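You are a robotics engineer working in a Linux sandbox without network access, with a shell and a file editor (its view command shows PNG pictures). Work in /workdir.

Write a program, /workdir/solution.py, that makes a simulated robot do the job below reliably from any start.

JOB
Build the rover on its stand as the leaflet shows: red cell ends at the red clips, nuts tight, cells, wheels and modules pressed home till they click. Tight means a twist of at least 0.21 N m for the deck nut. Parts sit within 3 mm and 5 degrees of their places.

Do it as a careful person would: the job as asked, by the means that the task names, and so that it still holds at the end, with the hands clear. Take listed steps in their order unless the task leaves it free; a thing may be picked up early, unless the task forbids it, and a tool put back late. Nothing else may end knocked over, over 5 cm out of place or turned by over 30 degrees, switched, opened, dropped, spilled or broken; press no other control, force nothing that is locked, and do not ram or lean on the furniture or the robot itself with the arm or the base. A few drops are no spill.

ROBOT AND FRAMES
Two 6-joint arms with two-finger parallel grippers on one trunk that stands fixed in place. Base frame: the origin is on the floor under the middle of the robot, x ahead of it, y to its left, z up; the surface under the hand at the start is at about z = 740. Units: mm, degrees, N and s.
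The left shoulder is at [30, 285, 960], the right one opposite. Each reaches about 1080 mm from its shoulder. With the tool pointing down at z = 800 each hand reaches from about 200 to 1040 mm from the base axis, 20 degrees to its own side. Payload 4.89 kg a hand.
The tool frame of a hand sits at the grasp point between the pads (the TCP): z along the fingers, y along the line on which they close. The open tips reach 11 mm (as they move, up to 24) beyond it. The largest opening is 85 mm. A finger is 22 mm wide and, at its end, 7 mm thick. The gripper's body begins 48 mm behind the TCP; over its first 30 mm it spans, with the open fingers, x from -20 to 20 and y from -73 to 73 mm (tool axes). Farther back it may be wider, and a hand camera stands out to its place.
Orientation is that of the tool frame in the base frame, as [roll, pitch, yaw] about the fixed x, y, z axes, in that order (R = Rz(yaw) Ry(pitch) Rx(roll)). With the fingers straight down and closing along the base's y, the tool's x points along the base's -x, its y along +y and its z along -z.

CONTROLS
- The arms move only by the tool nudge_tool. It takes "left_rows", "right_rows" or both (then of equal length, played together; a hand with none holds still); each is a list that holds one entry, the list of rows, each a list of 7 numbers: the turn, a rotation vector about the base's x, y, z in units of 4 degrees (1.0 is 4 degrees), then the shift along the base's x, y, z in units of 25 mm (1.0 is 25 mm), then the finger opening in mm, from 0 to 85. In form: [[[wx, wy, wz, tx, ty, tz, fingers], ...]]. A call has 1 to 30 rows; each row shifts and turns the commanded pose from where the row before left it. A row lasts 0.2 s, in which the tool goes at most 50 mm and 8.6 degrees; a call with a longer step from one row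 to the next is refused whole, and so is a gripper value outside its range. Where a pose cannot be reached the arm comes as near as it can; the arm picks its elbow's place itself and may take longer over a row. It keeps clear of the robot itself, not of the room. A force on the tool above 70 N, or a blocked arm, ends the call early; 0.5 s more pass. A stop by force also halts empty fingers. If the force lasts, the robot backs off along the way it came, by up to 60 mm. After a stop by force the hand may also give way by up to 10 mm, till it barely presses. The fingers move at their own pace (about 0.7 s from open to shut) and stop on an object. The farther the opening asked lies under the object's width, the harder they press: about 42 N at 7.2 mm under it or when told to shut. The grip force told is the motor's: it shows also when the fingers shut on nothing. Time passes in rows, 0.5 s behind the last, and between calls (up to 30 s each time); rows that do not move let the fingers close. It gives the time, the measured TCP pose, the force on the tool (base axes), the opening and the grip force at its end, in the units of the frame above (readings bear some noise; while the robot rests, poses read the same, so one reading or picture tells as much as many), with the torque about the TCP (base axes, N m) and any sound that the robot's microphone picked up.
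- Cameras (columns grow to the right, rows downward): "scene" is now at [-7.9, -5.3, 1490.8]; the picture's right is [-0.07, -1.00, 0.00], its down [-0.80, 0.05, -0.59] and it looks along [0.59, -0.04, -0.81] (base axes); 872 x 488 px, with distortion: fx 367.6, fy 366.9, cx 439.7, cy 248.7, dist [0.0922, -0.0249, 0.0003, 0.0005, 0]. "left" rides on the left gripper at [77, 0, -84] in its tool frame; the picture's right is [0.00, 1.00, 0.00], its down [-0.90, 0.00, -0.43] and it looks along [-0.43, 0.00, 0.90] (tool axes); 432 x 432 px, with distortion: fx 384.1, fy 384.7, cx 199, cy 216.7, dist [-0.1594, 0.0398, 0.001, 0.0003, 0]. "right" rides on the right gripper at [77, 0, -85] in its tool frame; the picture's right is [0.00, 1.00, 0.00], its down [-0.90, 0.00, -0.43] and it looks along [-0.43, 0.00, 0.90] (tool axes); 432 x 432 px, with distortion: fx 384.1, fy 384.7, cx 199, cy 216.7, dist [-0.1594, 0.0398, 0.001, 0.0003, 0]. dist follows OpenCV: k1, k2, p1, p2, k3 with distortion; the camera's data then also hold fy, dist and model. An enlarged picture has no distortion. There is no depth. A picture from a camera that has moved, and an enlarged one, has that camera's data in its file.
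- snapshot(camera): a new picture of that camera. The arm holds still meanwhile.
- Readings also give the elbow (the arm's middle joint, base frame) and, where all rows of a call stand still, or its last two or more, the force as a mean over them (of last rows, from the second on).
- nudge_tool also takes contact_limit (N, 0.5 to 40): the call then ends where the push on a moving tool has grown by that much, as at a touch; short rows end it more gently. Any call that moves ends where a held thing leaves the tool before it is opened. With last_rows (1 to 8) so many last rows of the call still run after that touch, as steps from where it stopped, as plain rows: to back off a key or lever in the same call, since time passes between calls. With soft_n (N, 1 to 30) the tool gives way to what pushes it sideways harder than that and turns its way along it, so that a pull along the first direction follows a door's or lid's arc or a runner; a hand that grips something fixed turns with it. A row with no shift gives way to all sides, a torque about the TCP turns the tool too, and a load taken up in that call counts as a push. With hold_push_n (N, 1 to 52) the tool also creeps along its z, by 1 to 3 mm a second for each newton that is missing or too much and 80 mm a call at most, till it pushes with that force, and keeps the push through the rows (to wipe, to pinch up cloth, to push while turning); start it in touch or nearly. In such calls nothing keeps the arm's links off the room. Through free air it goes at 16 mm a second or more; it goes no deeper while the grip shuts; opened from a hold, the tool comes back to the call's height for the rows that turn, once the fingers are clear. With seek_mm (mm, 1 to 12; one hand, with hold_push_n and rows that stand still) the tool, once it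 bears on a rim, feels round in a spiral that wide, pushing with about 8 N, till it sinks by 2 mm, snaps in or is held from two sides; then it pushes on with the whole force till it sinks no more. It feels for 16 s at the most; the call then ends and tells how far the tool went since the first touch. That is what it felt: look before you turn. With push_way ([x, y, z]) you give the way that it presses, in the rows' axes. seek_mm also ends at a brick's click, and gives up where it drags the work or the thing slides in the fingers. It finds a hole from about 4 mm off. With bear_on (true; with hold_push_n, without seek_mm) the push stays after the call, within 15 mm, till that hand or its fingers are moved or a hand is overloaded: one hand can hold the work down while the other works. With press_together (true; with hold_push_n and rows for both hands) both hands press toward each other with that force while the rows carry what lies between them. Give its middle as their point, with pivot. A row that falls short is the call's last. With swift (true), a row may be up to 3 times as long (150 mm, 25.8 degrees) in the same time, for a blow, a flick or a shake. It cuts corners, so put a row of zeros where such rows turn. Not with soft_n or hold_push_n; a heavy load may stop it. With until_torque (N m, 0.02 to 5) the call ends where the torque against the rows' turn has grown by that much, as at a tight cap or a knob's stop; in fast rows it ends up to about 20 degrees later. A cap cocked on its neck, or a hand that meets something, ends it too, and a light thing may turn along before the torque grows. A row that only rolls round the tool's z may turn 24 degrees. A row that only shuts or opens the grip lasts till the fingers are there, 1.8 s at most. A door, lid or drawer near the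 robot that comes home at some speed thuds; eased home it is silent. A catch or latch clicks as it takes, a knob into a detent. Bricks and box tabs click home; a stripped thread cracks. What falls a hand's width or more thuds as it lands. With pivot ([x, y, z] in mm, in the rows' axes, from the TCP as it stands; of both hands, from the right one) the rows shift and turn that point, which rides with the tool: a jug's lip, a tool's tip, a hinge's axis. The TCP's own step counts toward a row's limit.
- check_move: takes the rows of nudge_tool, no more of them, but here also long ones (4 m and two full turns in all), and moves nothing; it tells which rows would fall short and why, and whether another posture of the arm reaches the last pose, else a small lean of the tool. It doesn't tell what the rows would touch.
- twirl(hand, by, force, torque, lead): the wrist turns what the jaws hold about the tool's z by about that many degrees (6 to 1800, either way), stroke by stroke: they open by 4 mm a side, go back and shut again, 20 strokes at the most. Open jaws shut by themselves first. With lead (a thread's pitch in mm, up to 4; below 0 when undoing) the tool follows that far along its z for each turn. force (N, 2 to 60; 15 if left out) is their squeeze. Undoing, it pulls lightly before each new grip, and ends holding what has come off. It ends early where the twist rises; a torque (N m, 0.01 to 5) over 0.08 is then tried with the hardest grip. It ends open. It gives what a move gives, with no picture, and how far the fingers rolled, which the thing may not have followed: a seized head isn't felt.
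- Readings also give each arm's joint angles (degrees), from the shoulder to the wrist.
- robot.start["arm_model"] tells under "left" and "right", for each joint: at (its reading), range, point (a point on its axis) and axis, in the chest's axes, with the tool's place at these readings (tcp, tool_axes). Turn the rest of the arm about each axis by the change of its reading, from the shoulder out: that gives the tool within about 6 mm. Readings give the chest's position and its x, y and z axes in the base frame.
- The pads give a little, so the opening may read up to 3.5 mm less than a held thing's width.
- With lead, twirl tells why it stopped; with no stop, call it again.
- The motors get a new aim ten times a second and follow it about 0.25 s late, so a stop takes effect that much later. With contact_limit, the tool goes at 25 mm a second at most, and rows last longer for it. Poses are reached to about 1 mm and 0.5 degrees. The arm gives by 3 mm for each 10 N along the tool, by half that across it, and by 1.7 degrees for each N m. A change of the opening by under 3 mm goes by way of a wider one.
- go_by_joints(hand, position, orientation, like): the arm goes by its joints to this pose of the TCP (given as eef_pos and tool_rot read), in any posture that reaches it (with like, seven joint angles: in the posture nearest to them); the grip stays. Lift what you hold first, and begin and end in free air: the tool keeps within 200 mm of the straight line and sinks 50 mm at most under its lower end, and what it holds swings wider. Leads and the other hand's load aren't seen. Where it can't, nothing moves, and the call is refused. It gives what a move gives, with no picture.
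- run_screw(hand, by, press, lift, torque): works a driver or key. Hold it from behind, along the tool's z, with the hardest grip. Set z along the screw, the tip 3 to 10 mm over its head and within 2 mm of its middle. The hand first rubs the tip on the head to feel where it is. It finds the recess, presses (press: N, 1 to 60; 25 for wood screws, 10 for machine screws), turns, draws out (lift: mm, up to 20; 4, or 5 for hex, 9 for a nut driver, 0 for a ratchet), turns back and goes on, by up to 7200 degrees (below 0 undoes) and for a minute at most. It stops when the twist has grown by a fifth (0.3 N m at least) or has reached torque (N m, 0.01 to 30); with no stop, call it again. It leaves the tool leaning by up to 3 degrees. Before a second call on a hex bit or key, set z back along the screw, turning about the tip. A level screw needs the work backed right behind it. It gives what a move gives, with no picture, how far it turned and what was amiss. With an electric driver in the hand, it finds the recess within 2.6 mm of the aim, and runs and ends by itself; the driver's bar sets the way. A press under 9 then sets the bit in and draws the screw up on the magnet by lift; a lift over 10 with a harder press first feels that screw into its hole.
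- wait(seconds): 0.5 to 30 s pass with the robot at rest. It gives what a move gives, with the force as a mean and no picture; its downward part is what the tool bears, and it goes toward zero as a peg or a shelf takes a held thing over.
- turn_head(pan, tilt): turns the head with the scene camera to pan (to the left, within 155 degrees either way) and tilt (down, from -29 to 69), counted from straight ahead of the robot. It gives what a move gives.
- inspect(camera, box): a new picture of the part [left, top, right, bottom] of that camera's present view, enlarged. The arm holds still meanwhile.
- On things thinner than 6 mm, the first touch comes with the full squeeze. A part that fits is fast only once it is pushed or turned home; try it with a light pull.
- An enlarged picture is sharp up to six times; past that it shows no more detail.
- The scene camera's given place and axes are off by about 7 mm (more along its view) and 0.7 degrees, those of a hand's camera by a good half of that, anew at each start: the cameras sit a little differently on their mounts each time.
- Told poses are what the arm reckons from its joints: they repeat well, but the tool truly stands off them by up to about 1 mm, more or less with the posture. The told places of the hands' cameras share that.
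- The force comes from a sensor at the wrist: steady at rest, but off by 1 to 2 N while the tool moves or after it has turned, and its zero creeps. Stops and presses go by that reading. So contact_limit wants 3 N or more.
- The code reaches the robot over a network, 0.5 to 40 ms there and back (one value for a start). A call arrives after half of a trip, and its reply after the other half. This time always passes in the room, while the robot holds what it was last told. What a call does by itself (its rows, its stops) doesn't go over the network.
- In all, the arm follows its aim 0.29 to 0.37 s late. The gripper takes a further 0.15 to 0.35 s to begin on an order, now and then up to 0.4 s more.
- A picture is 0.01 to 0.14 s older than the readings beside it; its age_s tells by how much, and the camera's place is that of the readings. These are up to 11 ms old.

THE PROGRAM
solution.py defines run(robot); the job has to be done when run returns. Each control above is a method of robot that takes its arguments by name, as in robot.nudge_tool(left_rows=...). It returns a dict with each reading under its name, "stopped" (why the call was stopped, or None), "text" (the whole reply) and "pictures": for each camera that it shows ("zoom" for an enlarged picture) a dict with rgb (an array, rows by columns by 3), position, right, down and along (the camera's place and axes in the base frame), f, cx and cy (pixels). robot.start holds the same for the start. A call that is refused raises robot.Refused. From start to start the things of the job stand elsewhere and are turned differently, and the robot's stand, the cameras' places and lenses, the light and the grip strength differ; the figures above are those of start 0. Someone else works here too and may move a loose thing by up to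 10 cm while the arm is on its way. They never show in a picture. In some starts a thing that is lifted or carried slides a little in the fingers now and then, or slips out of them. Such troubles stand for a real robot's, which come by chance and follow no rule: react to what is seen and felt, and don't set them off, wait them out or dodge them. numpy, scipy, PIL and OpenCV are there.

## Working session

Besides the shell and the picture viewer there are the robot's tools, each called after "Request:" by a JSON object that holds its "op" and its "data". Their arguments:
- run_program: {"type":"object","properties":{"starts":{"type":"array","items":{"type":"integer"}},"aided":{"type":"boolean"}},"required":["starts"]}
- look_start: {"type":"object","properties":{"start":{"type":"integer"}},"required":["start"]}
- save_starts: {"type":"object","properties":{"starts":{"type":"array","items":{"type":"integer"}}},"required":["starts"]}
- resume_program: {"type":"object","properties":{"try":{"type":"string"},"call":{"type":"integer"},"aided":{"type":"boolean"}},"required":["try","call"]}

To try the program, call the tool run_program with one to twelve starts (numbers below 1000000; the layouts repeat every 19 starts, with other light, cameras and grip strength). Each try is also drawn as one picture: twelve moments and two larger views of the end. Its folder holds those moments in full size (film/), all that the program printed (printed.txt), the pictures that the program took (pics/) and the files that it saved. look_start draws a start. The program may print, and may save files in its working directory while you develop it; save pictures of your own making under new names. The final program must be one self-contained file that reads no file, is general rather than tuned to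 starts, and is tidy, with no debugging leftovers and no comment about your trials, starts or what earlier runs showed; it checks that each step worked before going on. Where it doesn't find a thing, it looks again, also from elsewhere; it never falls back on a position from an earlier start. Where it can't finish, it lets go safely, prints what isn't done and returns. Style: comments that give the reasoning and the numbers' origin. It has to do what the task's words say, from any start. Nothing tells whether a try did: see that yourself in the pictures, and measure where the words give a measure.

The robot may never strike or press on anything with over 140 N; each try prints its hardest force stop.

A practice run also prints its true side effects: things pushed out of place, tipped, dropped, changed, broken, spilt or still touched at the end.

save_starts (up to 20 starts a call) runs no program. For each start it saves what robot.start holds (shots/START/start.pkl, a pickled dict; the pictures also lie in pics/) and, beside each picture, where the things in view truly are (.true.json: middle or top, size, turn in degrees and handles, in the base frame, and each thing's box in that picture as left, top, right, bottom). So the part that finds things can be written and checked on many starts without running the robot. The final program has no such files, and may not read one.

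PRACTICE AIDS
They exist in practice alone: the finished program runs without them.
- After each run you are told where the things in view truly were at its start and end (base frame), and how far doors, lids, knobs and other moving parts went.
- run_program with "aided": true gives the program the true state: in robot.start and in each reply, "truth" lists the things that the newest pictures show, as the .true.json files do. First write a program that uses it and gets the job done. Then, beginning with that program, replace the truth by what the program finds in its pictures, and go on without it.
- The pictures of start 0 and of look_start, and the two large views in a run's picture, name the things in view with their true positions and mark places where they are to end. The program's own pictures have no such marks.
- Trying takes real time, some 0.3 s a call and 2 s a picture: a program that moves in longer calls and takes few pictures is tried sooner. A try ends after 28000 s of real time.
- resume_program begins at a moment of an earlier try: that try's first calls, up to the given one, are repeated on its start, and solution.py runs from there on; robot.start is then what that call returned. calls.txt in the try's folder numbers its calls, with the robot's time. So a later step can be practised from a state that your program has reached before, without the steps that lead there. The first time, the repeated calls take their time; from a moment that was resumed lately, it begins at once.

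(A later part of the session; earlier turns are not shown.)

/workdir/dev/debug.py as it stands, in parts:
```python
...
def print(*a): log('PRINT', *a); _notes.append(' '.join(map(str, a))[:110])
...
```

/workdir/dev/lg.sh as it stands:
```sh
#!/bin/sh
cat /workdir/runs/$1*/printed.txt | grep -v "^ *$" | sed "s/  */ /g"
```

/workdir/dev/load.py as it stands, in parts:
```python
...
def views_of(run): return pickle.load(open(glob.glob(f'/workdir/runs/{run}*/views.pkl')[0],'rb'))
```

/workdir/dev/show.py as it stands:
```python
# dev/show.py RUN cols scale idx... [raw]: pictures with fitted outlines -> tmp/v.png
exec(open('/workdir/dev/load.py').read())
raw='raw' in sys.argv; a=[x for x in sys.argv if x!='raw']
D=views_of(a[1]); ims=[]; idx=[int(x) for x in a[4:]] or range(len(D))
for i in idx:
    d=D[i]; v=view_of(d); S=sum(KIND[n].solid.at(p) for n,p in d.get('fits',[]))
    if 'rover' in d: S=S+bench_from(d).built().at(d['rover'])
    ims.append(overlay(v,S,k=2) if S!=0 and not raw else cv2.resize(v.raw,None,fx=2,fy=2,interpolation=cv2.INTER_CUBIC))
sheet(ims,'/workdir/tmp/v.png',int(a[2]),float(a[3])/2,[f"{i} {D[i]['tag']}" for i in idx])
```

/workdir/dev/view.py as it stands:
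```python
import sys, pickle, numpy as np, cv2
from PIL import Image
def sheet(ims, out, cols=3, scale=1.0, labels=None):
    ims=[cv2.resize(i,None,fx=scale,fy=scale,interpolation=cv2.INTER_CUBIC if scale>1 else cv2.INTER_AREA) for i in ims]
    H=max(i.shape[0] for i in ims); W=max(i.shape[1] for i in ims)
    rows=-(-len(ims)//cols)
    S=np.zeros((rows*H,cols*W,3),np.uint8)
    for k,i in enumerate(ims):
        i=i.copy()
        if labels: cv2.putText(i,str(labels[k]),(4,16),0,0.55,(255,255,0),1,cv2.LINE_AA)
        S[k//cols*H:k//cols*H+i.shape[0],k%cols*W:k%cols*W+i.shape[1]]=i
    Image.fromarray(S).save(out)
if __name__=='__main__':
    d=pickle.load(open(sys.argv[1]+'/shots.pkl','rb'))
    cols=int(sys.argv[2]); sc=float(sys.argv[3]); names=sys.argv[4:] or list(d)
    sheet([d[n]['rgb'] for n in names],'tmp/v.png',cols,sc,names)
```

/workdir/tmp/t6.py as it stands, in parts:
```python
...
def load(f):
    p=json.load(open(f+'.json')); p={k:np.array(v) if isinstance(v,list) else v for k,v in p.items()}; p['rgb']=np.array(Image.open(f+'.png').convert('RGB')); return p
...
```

View /workdir/tmp/v.png

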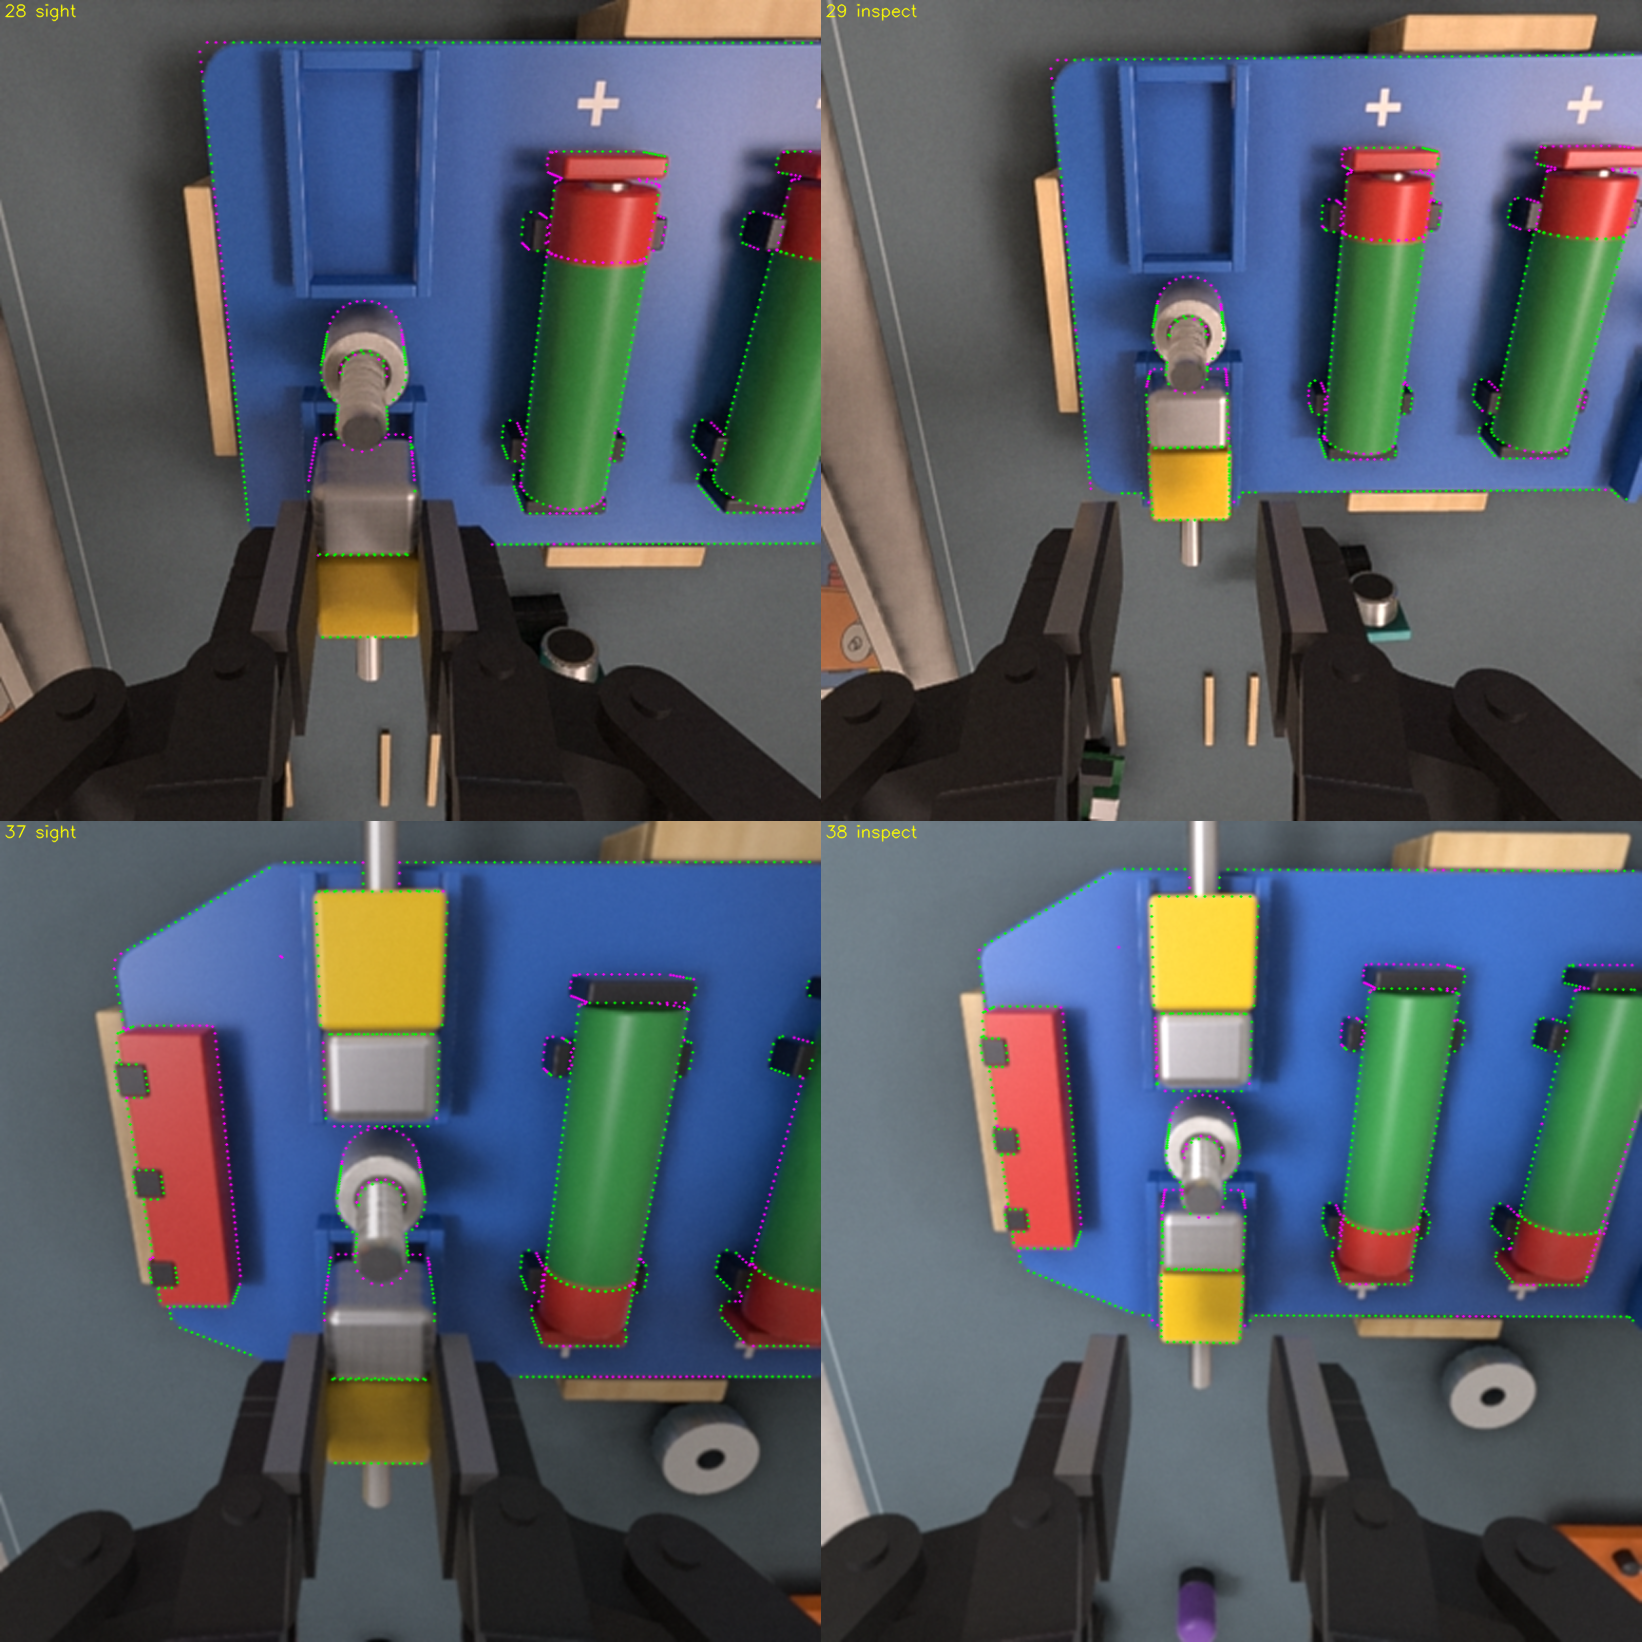

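```bash
cd /workdir && export OMP_NUM_THREADS=1 && cat dev/t_truth.py; python3 - <<'E'
exec(open('/workdir/dev/load.py').read())
D=views_of('010_start12')
for t in D[38]['truth']: print(t)
E
```

```text
exec(open('/workdir/dev/load.py').read())
NAME={'spacer':'deck spacer','cell':'battery cell','motor':'gear motor','deck':'top deck','nut':'deck nut','wheel':'rover wheel','controller':'controller board','sonar':'sonar sensor','line sensor':'line sensor','beacon':'beacon'}
def true_of(d,n,c):
    T=[t for t in d['truth'] or [] if NAME[n] in t['name']]
    t=min(T,key=lambda t:np.linalg.norm(np.array(t['centre'])-c),default=None)
    return t if t and np.linalg.norm(np.array(t['centre'])-c)<20 else None
if __name__=='__main__':
  D=views_of(sys.argv[1])
  for i,d in enumerate(D):
    if d['tag'] in('sight','take') and d.get('fits'):
        n,p=d['fits'][0]; k=KIND[n]; c=apply(p,k.middle); t=true_of(d,n,c)
        if not t: print(i,d['tag'],n,'no truth'); continue
        s=f"{i} {d['tag']} {d['side'][0]} {n} fit-true {c-t['centre']}"
        if d['tag']=='sight': s+=f" prior-true {apply(d['tool']@d['load'][1],k.middle)-t['centre']} rover {d['rover'][:3,3]} {turn_vector(d['rover'][:3,:3])}"
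        print(s, t['size'] if d['tag']=='take' else '')
{'name': 'gear motor', 'centre': [519.0, -7.0, 791.0], 'size': [20.0, 20.0, 57.0], 'yaw': 90.0, 'tilt': 90, 'foot_top_z': [781.0, 801.0]}
{'name': 'gear motor', 'centre': [519.0, -93.0, 791.0], 'size': [20.0, 20.0, 57.0], 'yaw': 91.0, 'tilt': 90, 'foot_top_z': [781.0, 801.0]}
{'name': 'gear motor', 'centre': [651.0, -6.0, 791.0], 'size': [20.0, 20.0, 57.0], 'yaw': 89.0, 'tilt': 90, 'foot_top_z': [781.0, 801.0]}
{'name': 'gear motor', 'centre': [651.0, -92.0, 791.0], 'size': [20.0, 20.0, 57.0], 'yaw': 91.0, 'tilt': 90, 'foot_top_z': [781.0, 801.0]}
{'name': 'deck spacer', 'centre': [519.0, -50.0, 791.0], 'size': [16.0, 16.0, 20.0], 'yaw': 131.0, 'tilt': 0, 'foot_top_z': [781.0, 801.0]}
{'name': 'deck spacer', 'centre': [651.0, -49.0, 791.0], 'size': [16.0, 16.0, 20.0], 'yaw': -66.0, 'tilt': 0, 'foot_top_z': [781.0, 801.0]}
{'name': 'top deck', 'centre': [685.0, -320.0, 765.0], 'size': [54.0, 206.0, 14.0], 'yaw': 0.0, 'tilt': 0, 'foot_top_z': [758.0, 771.0]}
{'name': 'rover wheel', 'centre': [501.0, 196.0, 758.0], 'size': [56.0, 56.0, 16.0], 'yaw': 154.0, 'tilt': 0, 'foot_top_z': [750.0, 766.0]}
{'name': 'rover wheel', 'centre': [451.0, -290.0, 758.0], 'size': [56.0, 56.0, 16.0], 'yaw': -1.0, 'tilt': 0, 'foot_top_z': [750.0, 766.0]}
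{'name': 'rover wheel', 'centre': [470.0, 315.0, 758.0], 'size': [56.0, 56.0, 16.0], 'yaw': -90.0, 'tilt': 0, 'foot_top_z': [750.0, 766.0]}
{'name': 'rover wheel', 'centre': [470.0, -415.0, 758.0], 'size': [56.0, 56.0, 16.0], 'yaw': -90.0, 'tilt': 0, 'foot_top_z': [750.0, 766.0]}
{'name': 'battery cell', 'centre': [607.0, -49.0, 791.0], 'size': [65.0, 18.0, 18.0], 'yaw': -90.0, 'tilt': 111, 'foot_top_z': [779.0, 803.0]}
{'name': 'deck nut', 'centre': [618.0, -148.0, 757.0], 'size': [28.0, 28.0, 14.0], 'yaw': -81.0, 'tilt': 0, 'foot_top_z': [750.0, 764.0]}
{'name': 'battery cell', 'centre': [563.0, -50.0, 790.0], 'size': [65.0, 18.0, 18.0], 'yaw': -90.0, 'tilt': 11, 'foot_top_z': [779.0, 801.0]}
{'name': 'deck nut', 'centre': [602.0, -265.0, 757.0], 'size': [28.0, 28.0, 14.0], 'yaw': 86.0, 'tilt': 0, 'foot_top_z': [750.0, 764.0]}
{'name': 'controller board', 'centre': [709.0, 163.0, 760.0], 'size': [44.0, 56.0, 21.0], 'yaw': 81.0, 'tilt': 0, 'foot_top_z': [750.0, 771.0]}
```

```bash
cd /workdir && export OMP_NUM_THREADS=1 && python3 dev/show.py 010_start12 3 1.25 51 53 55 57 60 62 63 66 68
```

```text
(no output)
```

View /workdir/tmp/v.png

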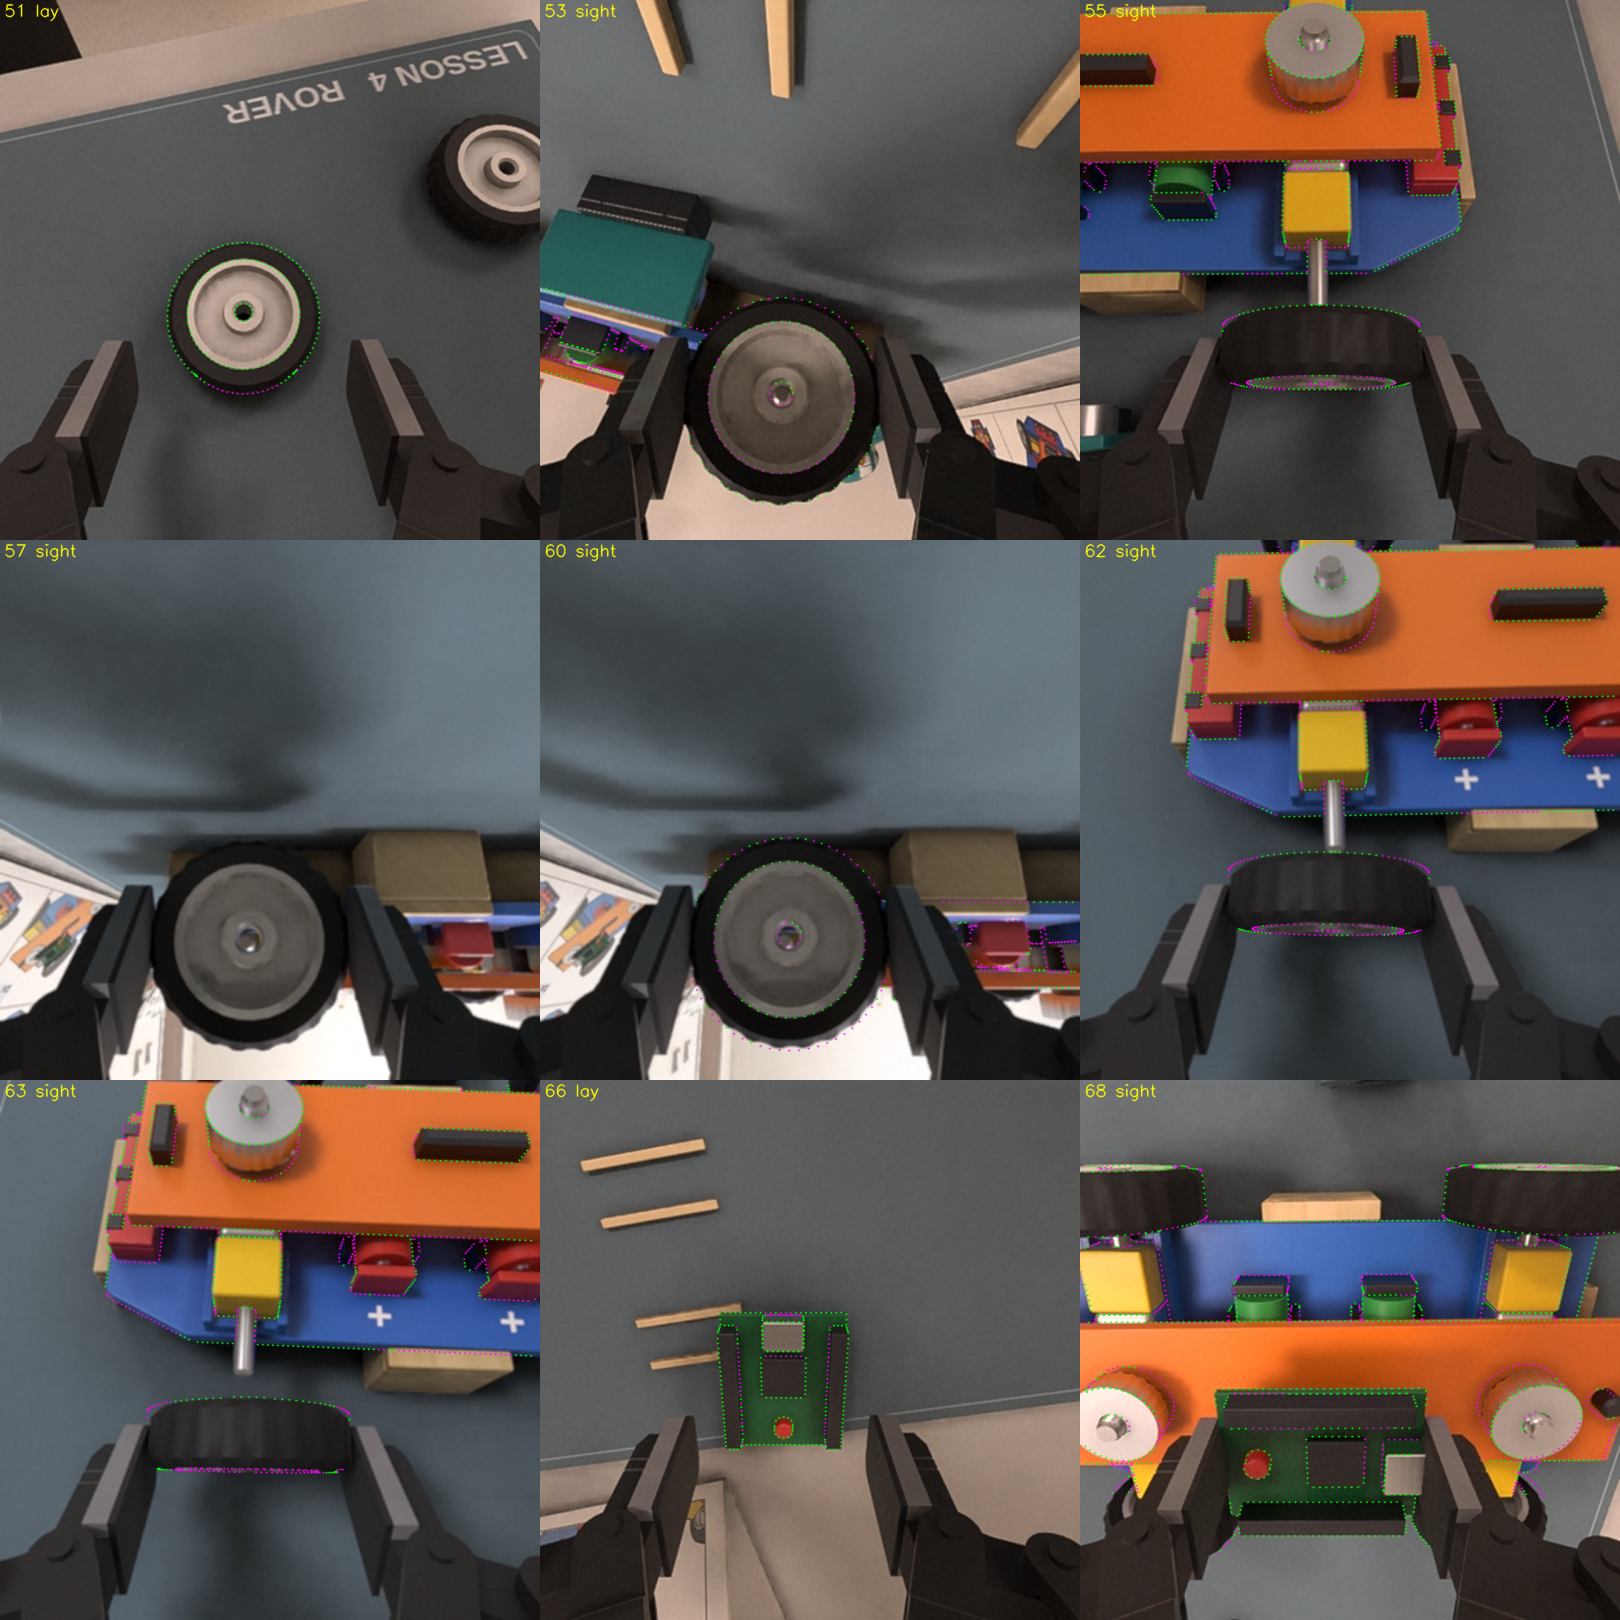

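```bash
cd /workdir && export OMP_NUM_THREADS=1 && for r in 5 6 12; do python3 dev/t_truth.py 010_start$r | grep "wheel\|motor" | cut -c1-200; done; dev/lg.sh 010_start6 | cut -c1-230 | grep -v "calibrate\|measure .* True" | awk '/==== wheel/{f=1} /==== controller/{f=0} f'; ls runs/010_start6*
```

```text
25 take r motor fit-true [-1.02 -2.16 -0.57] [20.0, 20.0, 57.0]
26 sight r motor fit-true [-0.96 -1.38 -0.15] prior-true [-1.27 -0.96 -0.14] rover [ 483.85 -101.16  780.29] [0.08 0.19 0.15] 
28 take r motor fit-true [-0.79 -2.89  0.14] [20.0, 20.0, 57.0]
29 sight r motor fit-true [-0.86 -2.27  0.2 ] prior-true [-0.97 -1.81  0.44] rover [ 483.91 -101.13  780.28] [ 0.08  0.19 -0.17] 
31 take r motor fit-true [-0.75  1.21 -0.57] [20.0, 20.0, 57.0]
32 sight r motor fit-true [-1.12  1.46 -1.06] prior-true [-0.97  1.63 -1.07] rover [483.46 -99.45 780.29] [0.08 0.19 0.13] 
34 take r motor fit-true [-1.    0.95 -0.56] [20.0, 20.0, 57.0]
35 sight r motor fit-true [-1.    1.25 -0.36] prior-true [-1.25  0.31 -0.38] rover [483.54 -98.89 780.29] [0.08 0.19 0.19] 
38 take r motor fit-true [-0.54 -1.33 -1.55] [20.0, 20.0, 57.0]
39 sight r motor fit-true [-0.72 -0.2  -2.43] prior-true [-1.08 -0.69 -2.29] rover [ 484.36 -100.17  780.28] [ 0.08  0.18 -0.09] 
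42 take l motor fit-true [ 0.41 -1.48  0.49] [20.0, 20.0, 57.0]
43 sight l motor fit-true [ 0.86 -1.31  0.73] prior-true [ 0.26 -1.05  1.04] rover [485.75 -99.47 780.28] [0.08 0.18 0.25] 
44 sight l motor fit-true [ 0.31 -1.15  0.13] prior-true [ 0.01 -1.38  0.59] rover [485.93 -99.55 780.28] [0.08 0.18 0.24] 
45 sight l motor fit-true [ 0.83  0.23 -1.92] prior-true [ 1.15 -1.67  0.13] rover [484.52 -99.49 780.29] [ 0.08  0.18 -0.  ] 
56 take l wheel fit-true [ 0.66 -0.49 -0.31] [56.0, 56.0, 16.0]
57 sight l wheel fit-true [ 0.62 -0.51 -0.31] prior-true [-0.04  0.08 -0.77] rover [ 484.72 -101.5   780.28] [ 0.07  0.18 -0.53] 
58 take l wheel fit-true [ 0.57 -0.59  0.17] [56.0, 56.0, 16.0]
61 take l wheel fit-true [-0.3  -1.    0.19] [56.0, 56.0, 16.0]
62 take l wheel fit-true [-0.14 -1.07  0.12] [56.0, 56.0, 16.0]
63 take l wheel fit-true [-0.29 -1.15  0.26] [56.0, 56.0, 16.0]
64 take l wheel fit-true [ 0.1  -1.29  0.18] [56.0, 56.0, 16.0]
65 sight l wheel fit-true [0.07 0.81 0.28] prior-true [0.14 0.81 0.76] rover [ 484.51 -100.87  780.29] [ 0.07  0.18 -0.51] 
66 take r wheel fit-true [-1.43  1.84 -0.45] [56.0, 56.0, 16.0]
67 sight r wheel fit-true [-1.09  1.42  0.99] prior-true [-0.99  1.18  0.76] rover [483.23 -97.87 780.3 ] [ 0.07  0.18 -0.05] 
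68 take r wheel fit-true [-1.23  0.53 -0.82] [56.0, 56.0, 16.0]
69 sight r wheel fit-true [-0.8   0.68 -0.58] prior-true [-1.05  1.43  0.05] rover [484.2  -99.26 780.29] [ 0.07  0.18 -0.01] 
25 take l motor fit-true [-0.72 -0.66  0.21] [20.0, 20.0, 57.0]
26 sight l motor fit-true [-0.18 -0.68 -0.21] prior-true [ 0.37 -0.67 -0.11] rover [583.88  99.82 781.  ] [-0.04  0.16  0.24] 
28 take l motor fit-true [-0.5  -0.6   0.19] [20.0, 20.0, 57.0]
29 sight l motor fit-true [ 1.34 -1.72  0.04] prior-true [ 0.43 -1.3   0.11] rover [584.42  99.81 781.  ] [-0.04  0.16  0.6 ] 
31 take l motor fit-true [-0.83 -0.55  0.19] [20.0, 20.0, 57.0]
32 sight l motor fit-true [-0.67 -0.65 -0.6 ] prior-true [-0.05 -1.38 -0.58] rover [583.87  99.29 781.  ] [-0.04  0.16  0.43] 
34 take l motor fit-true [-0.74  1.14  0.13] [20.0, 20.0, 57.0]
35 sight l motor fit-true [0.17 1.37 0.48] prior-true [0.43 0.71 0.6 ] rover [584.19  99.66 781.  ] [-0.04  0.15  0.52] 
46 take l wheel fit-true [-0.46  0.01  0.55] [56.0, 56.0, 16.0]
47 sight l wheel fit-true [-1.12  0.26 -0.23] prior-true [-0.3   1.   -0.72] rover [584.44 100.45 781.01] [-0.04  0.15  0.04] 
48 take l wheel fit-true [-0.55  0.05  0.44] [56.0, 56.0, 16.0]
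49 sight l wheel fit-true [-0.27 -0.11 -0.37] prior-true [ 0.77  0.25 -0.43] rover [584.39 100.2  781.01] [-0.04  0.15  0.03] 
50 take r wheel fit-true [ 1.   -0.49  0.36] [56.0, 56.0, 16.0]
51 sight r wheel fit-true [-0.34 -0.92  0.57] prior-true [ 0.12 -0.89  0.63] rover [584.64 100.27 781.01] [-0.04  0.15 -0.12] 
52 take r wheel fit-true [ 0.02 -0.57  0.78] [56.0, 56.0, 16.0]
53 sight r wheel fit-true [-0.25 -0.54  0.53] prior-true [-0.26 -0.47  0.56] rover [585.87 101.71 781.01] [-0.04  0.15 -0.05] 
27 take l motor fit-true [-0.91 -1.49 -0.33] [20.0, 20.0, 57.0]
28 sight l motor fit-true [ 0.07 -1.28 -0.01] prior-true [ 0.09 -1.34  0.02] rover [584.03 -50.4  780.4 ] [-0.05  0.21  0.25] 
30 take l motor fit-true [-0.91 -1.54 -0.37] [20.0, 20.0, 57.0]
31 sight l motor fit-true [-0.55 -1.17 -0.26] prior-true [ 0.09 -1.11 -0.26] rover [584.24 -50.19 780.4 ] [-0.05  0.21  0.43] 
33 take r motor fit-true [-0.59  0.53 -0.4 ] [20.0, 20.0, 57.0]
34 sight r motor fit-true [-0.13  0.84 -0.48] prior-true [-0.08  0.81 -0.43] rover [584.11 -49.3  780.4 ] [-0.05  0.21  0.28] 
36 take r motor fit-true [-0.45  0.85  0.31] [20.0, 20.0, 57.0]
37 sight r motor fit-true [-0.92  1.7  -0.17] prior-true [-0.59  1.51 -0.  ] rover [584.21 -49.34 780.4 ] [-0.05  0.21  0.28] 
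48 take l wheel fit-true [-0.84 -0.07 -0.5 ] [56.0, 56.0, 16.0]
49 take l wheel fit-true [-0.89 -0.22 -0.51] [56.0, 56.0, 16.0]
52 take l wheel fit-true [-0.58 -0.52 -0.49] [56.0, 56.0, 16.0]
53 sight l wheel fit-true [-0.16 -0.78 -0.44] prior-true [ 0.23 -0.53 -1.08] rover [583.86 -51.44 780.4 ] [-0.06  0.21 -0.8 ] 
54 take l wheel fit-true [-0.51  0.19 -0.55] [56.0, 56.0, 16.0]
55 sight l wheel fit-true [-0.65 -0.52  0.64] prior-true [-0.22 -0.54  0.73] rover [584.51 -51.37 780.4 ] [-0.06  0.2  -0.88] 
56 take r wheel fit-true [-0.65 -0.1   0.23] [56.0, 56.0, 16.0]
59 take r wheel fit-true [-0.43 -0.31  0.34] [56.0, 56.0, 16.0]
60 sight r wheel fit-true [-0.47 -1.2  -0.39] prior-true [-0.4  -1.04  0.08] rover [585.29 -51.67 780.4 ] [-0.06  0.2  -0.57] 
61 take r wheel fit-true [-1.46 -2.11  0.06] [56.0, 56.0, 16.0]
62 sight r wheel fit-true [-1.24  0.04  2.09] prior-true [-0.86  0.39  2.55] rover [584.8  -49.61 780.4 ] [-0.05  0.2   0.88] 
63 sight r wheel fit-true [-0.92  0.03  2.74] prior-true [-0.42 -0.16  2.62] rover [585.12 -46.04 780.39] [-0.05  0.2  -0.69] 
[848 2713s c285] ==== wheel
[848 2713s c285] plan wheel 0.3s cost 16.8 left w56 o72 lean 45/45 yaw -15/-90 mid [-6. 0. 17.] slide [0. 0. 0.]
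[859 2737s c289] plan wheel 0.1s cost 14.9 left w56 o72 lean 43/45 yaw -15/-90 mid [-6. 0. 15.] slide [0. 0. 0.]
[877 2787s c299] v47 sight wheel w 55.9 score 0.56 load moved [-0.88 -0.83 0.18] turned [ 0. -1.4 0.1] rover [ 0.04 -0.95 0.54]
[888 2834s c305] nudge hold=9 off [ 0.35 -2.33 0.95] F [1. 9.5 1.1] w 55.9 None :: heard: snap
[889 2841s c306] insert wheel True off [ 0.35 -2.03 0.65]
[892 2851s c308] ==== wheel
[892 2851s c308] plan wheel 0.1s cost 15.4 left w56 o72 lean 45/45 yaw -75/-90 mid [-6. 0. 15.] slide [0. 0. 0.]
[898 2866s c311] plan wheel 0.1s cost 15.2 left w56 o72 lean 43/45 yaw -74/-90 mid [-6. 0. 15.] slide [0. 0. 0.]
[914 2918s c321] v49 sight wheel w 55.9 score 0.54 load moved [-0.3 -1.04 0.21] turned [-0.1 -2.2 -0.1] rover [-0.01 -0.05 -0.25]
[923 2950s c326] nudge cont=4 off [-0.27 -1.12 0.29] F [-0.6 3.4 -0.5] w 55.9 None :: heard: snap
[925 2963s c327] nudge hold=9 off [-0.27 -1.42 0.39] F [-1.9 9.6 -0.3] w 55.9 None :: 
[926 2971s c328] insert wheel True off [-0.27 -1.12 0.19]
[930 2980s c330] ==== wheel
[930 2980s c330] plan wheel 0.2s cost 20.0 right w56 o72 lean 45/45 yaw 0/-90 mid [ 6. -0. 17.] slide [0. 0. 0.]
[942 3010s c336] plan wheel 0.2s cost 19.5 right w56 o72 lean 46/45 yaw 0/-90 mid [ 6. 0. 17.] slide [0. 0. 0.]
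[960 3067s c346] v51 sight wheel w 55.9 score 0.24 load moved [-0.06 -0.45 0.03] turned [-0.1 0.1 0.2] rover [-0.15 0.25 0.07]
[970 3100s c351] nudge cont=4 off [-0.12 0.34 0.47] F [ 0.5 -0.2 0.1] w 55.9 None :: heard: snap
[972 3114s c352] nudge hold=9 off [0.58 0.94 0.37] F [-1.1 -8.8 0.4] w 55.9 None :: 
[973 3120s c353] insert wheel True off [0.48 0.84 0.27]
[976 3127s c355] ==== wheel
[976 3128s c355] plan wheel 0.1s cost 16.2 right w56 o72 lean 44/45 yaw -15/90 mid [-6. 0. 17.] slide [0. 0. 0.]
[981 3138s c358] plan wheel 0.1s cost 15.2 right w56 o72 lean 44/45 yaw -15/90 mid [-6. -0. 15.] slide [0. 0. 0.]
[999 3182s c368] v53 sight wheel w 55.9 score 0.54 load moved [ 0.07 -0.01 -0.03] turned [ 0. -0.5 0. ] rover [0.08 1.23 1.45]
[1007 3203s c373] nudge cont=4 off [ 0.15 -7.35 0.11] F [0.2 0.1 1.4] w 55.9 TOUCH :: 
[1009 3213s c374] nudge hold=9 off [-0.55 -0.95 0.51] F [-1.4 -8.5 3.9] w 55.9 None :: heard: snap
[1010 3218s c375] insert wheel True off [-0.65 -1.05 0.41]
calls.txt
film
film.png
pics
printed.txt
solution.py
views.pkl
```

```bash
cd /workdir && export OMP_NUM_THREADS=1 && python3 dev/show.py 010_start12 3 1.25 64 65 67 70 72 50 raw
```

```text
(no output)
```

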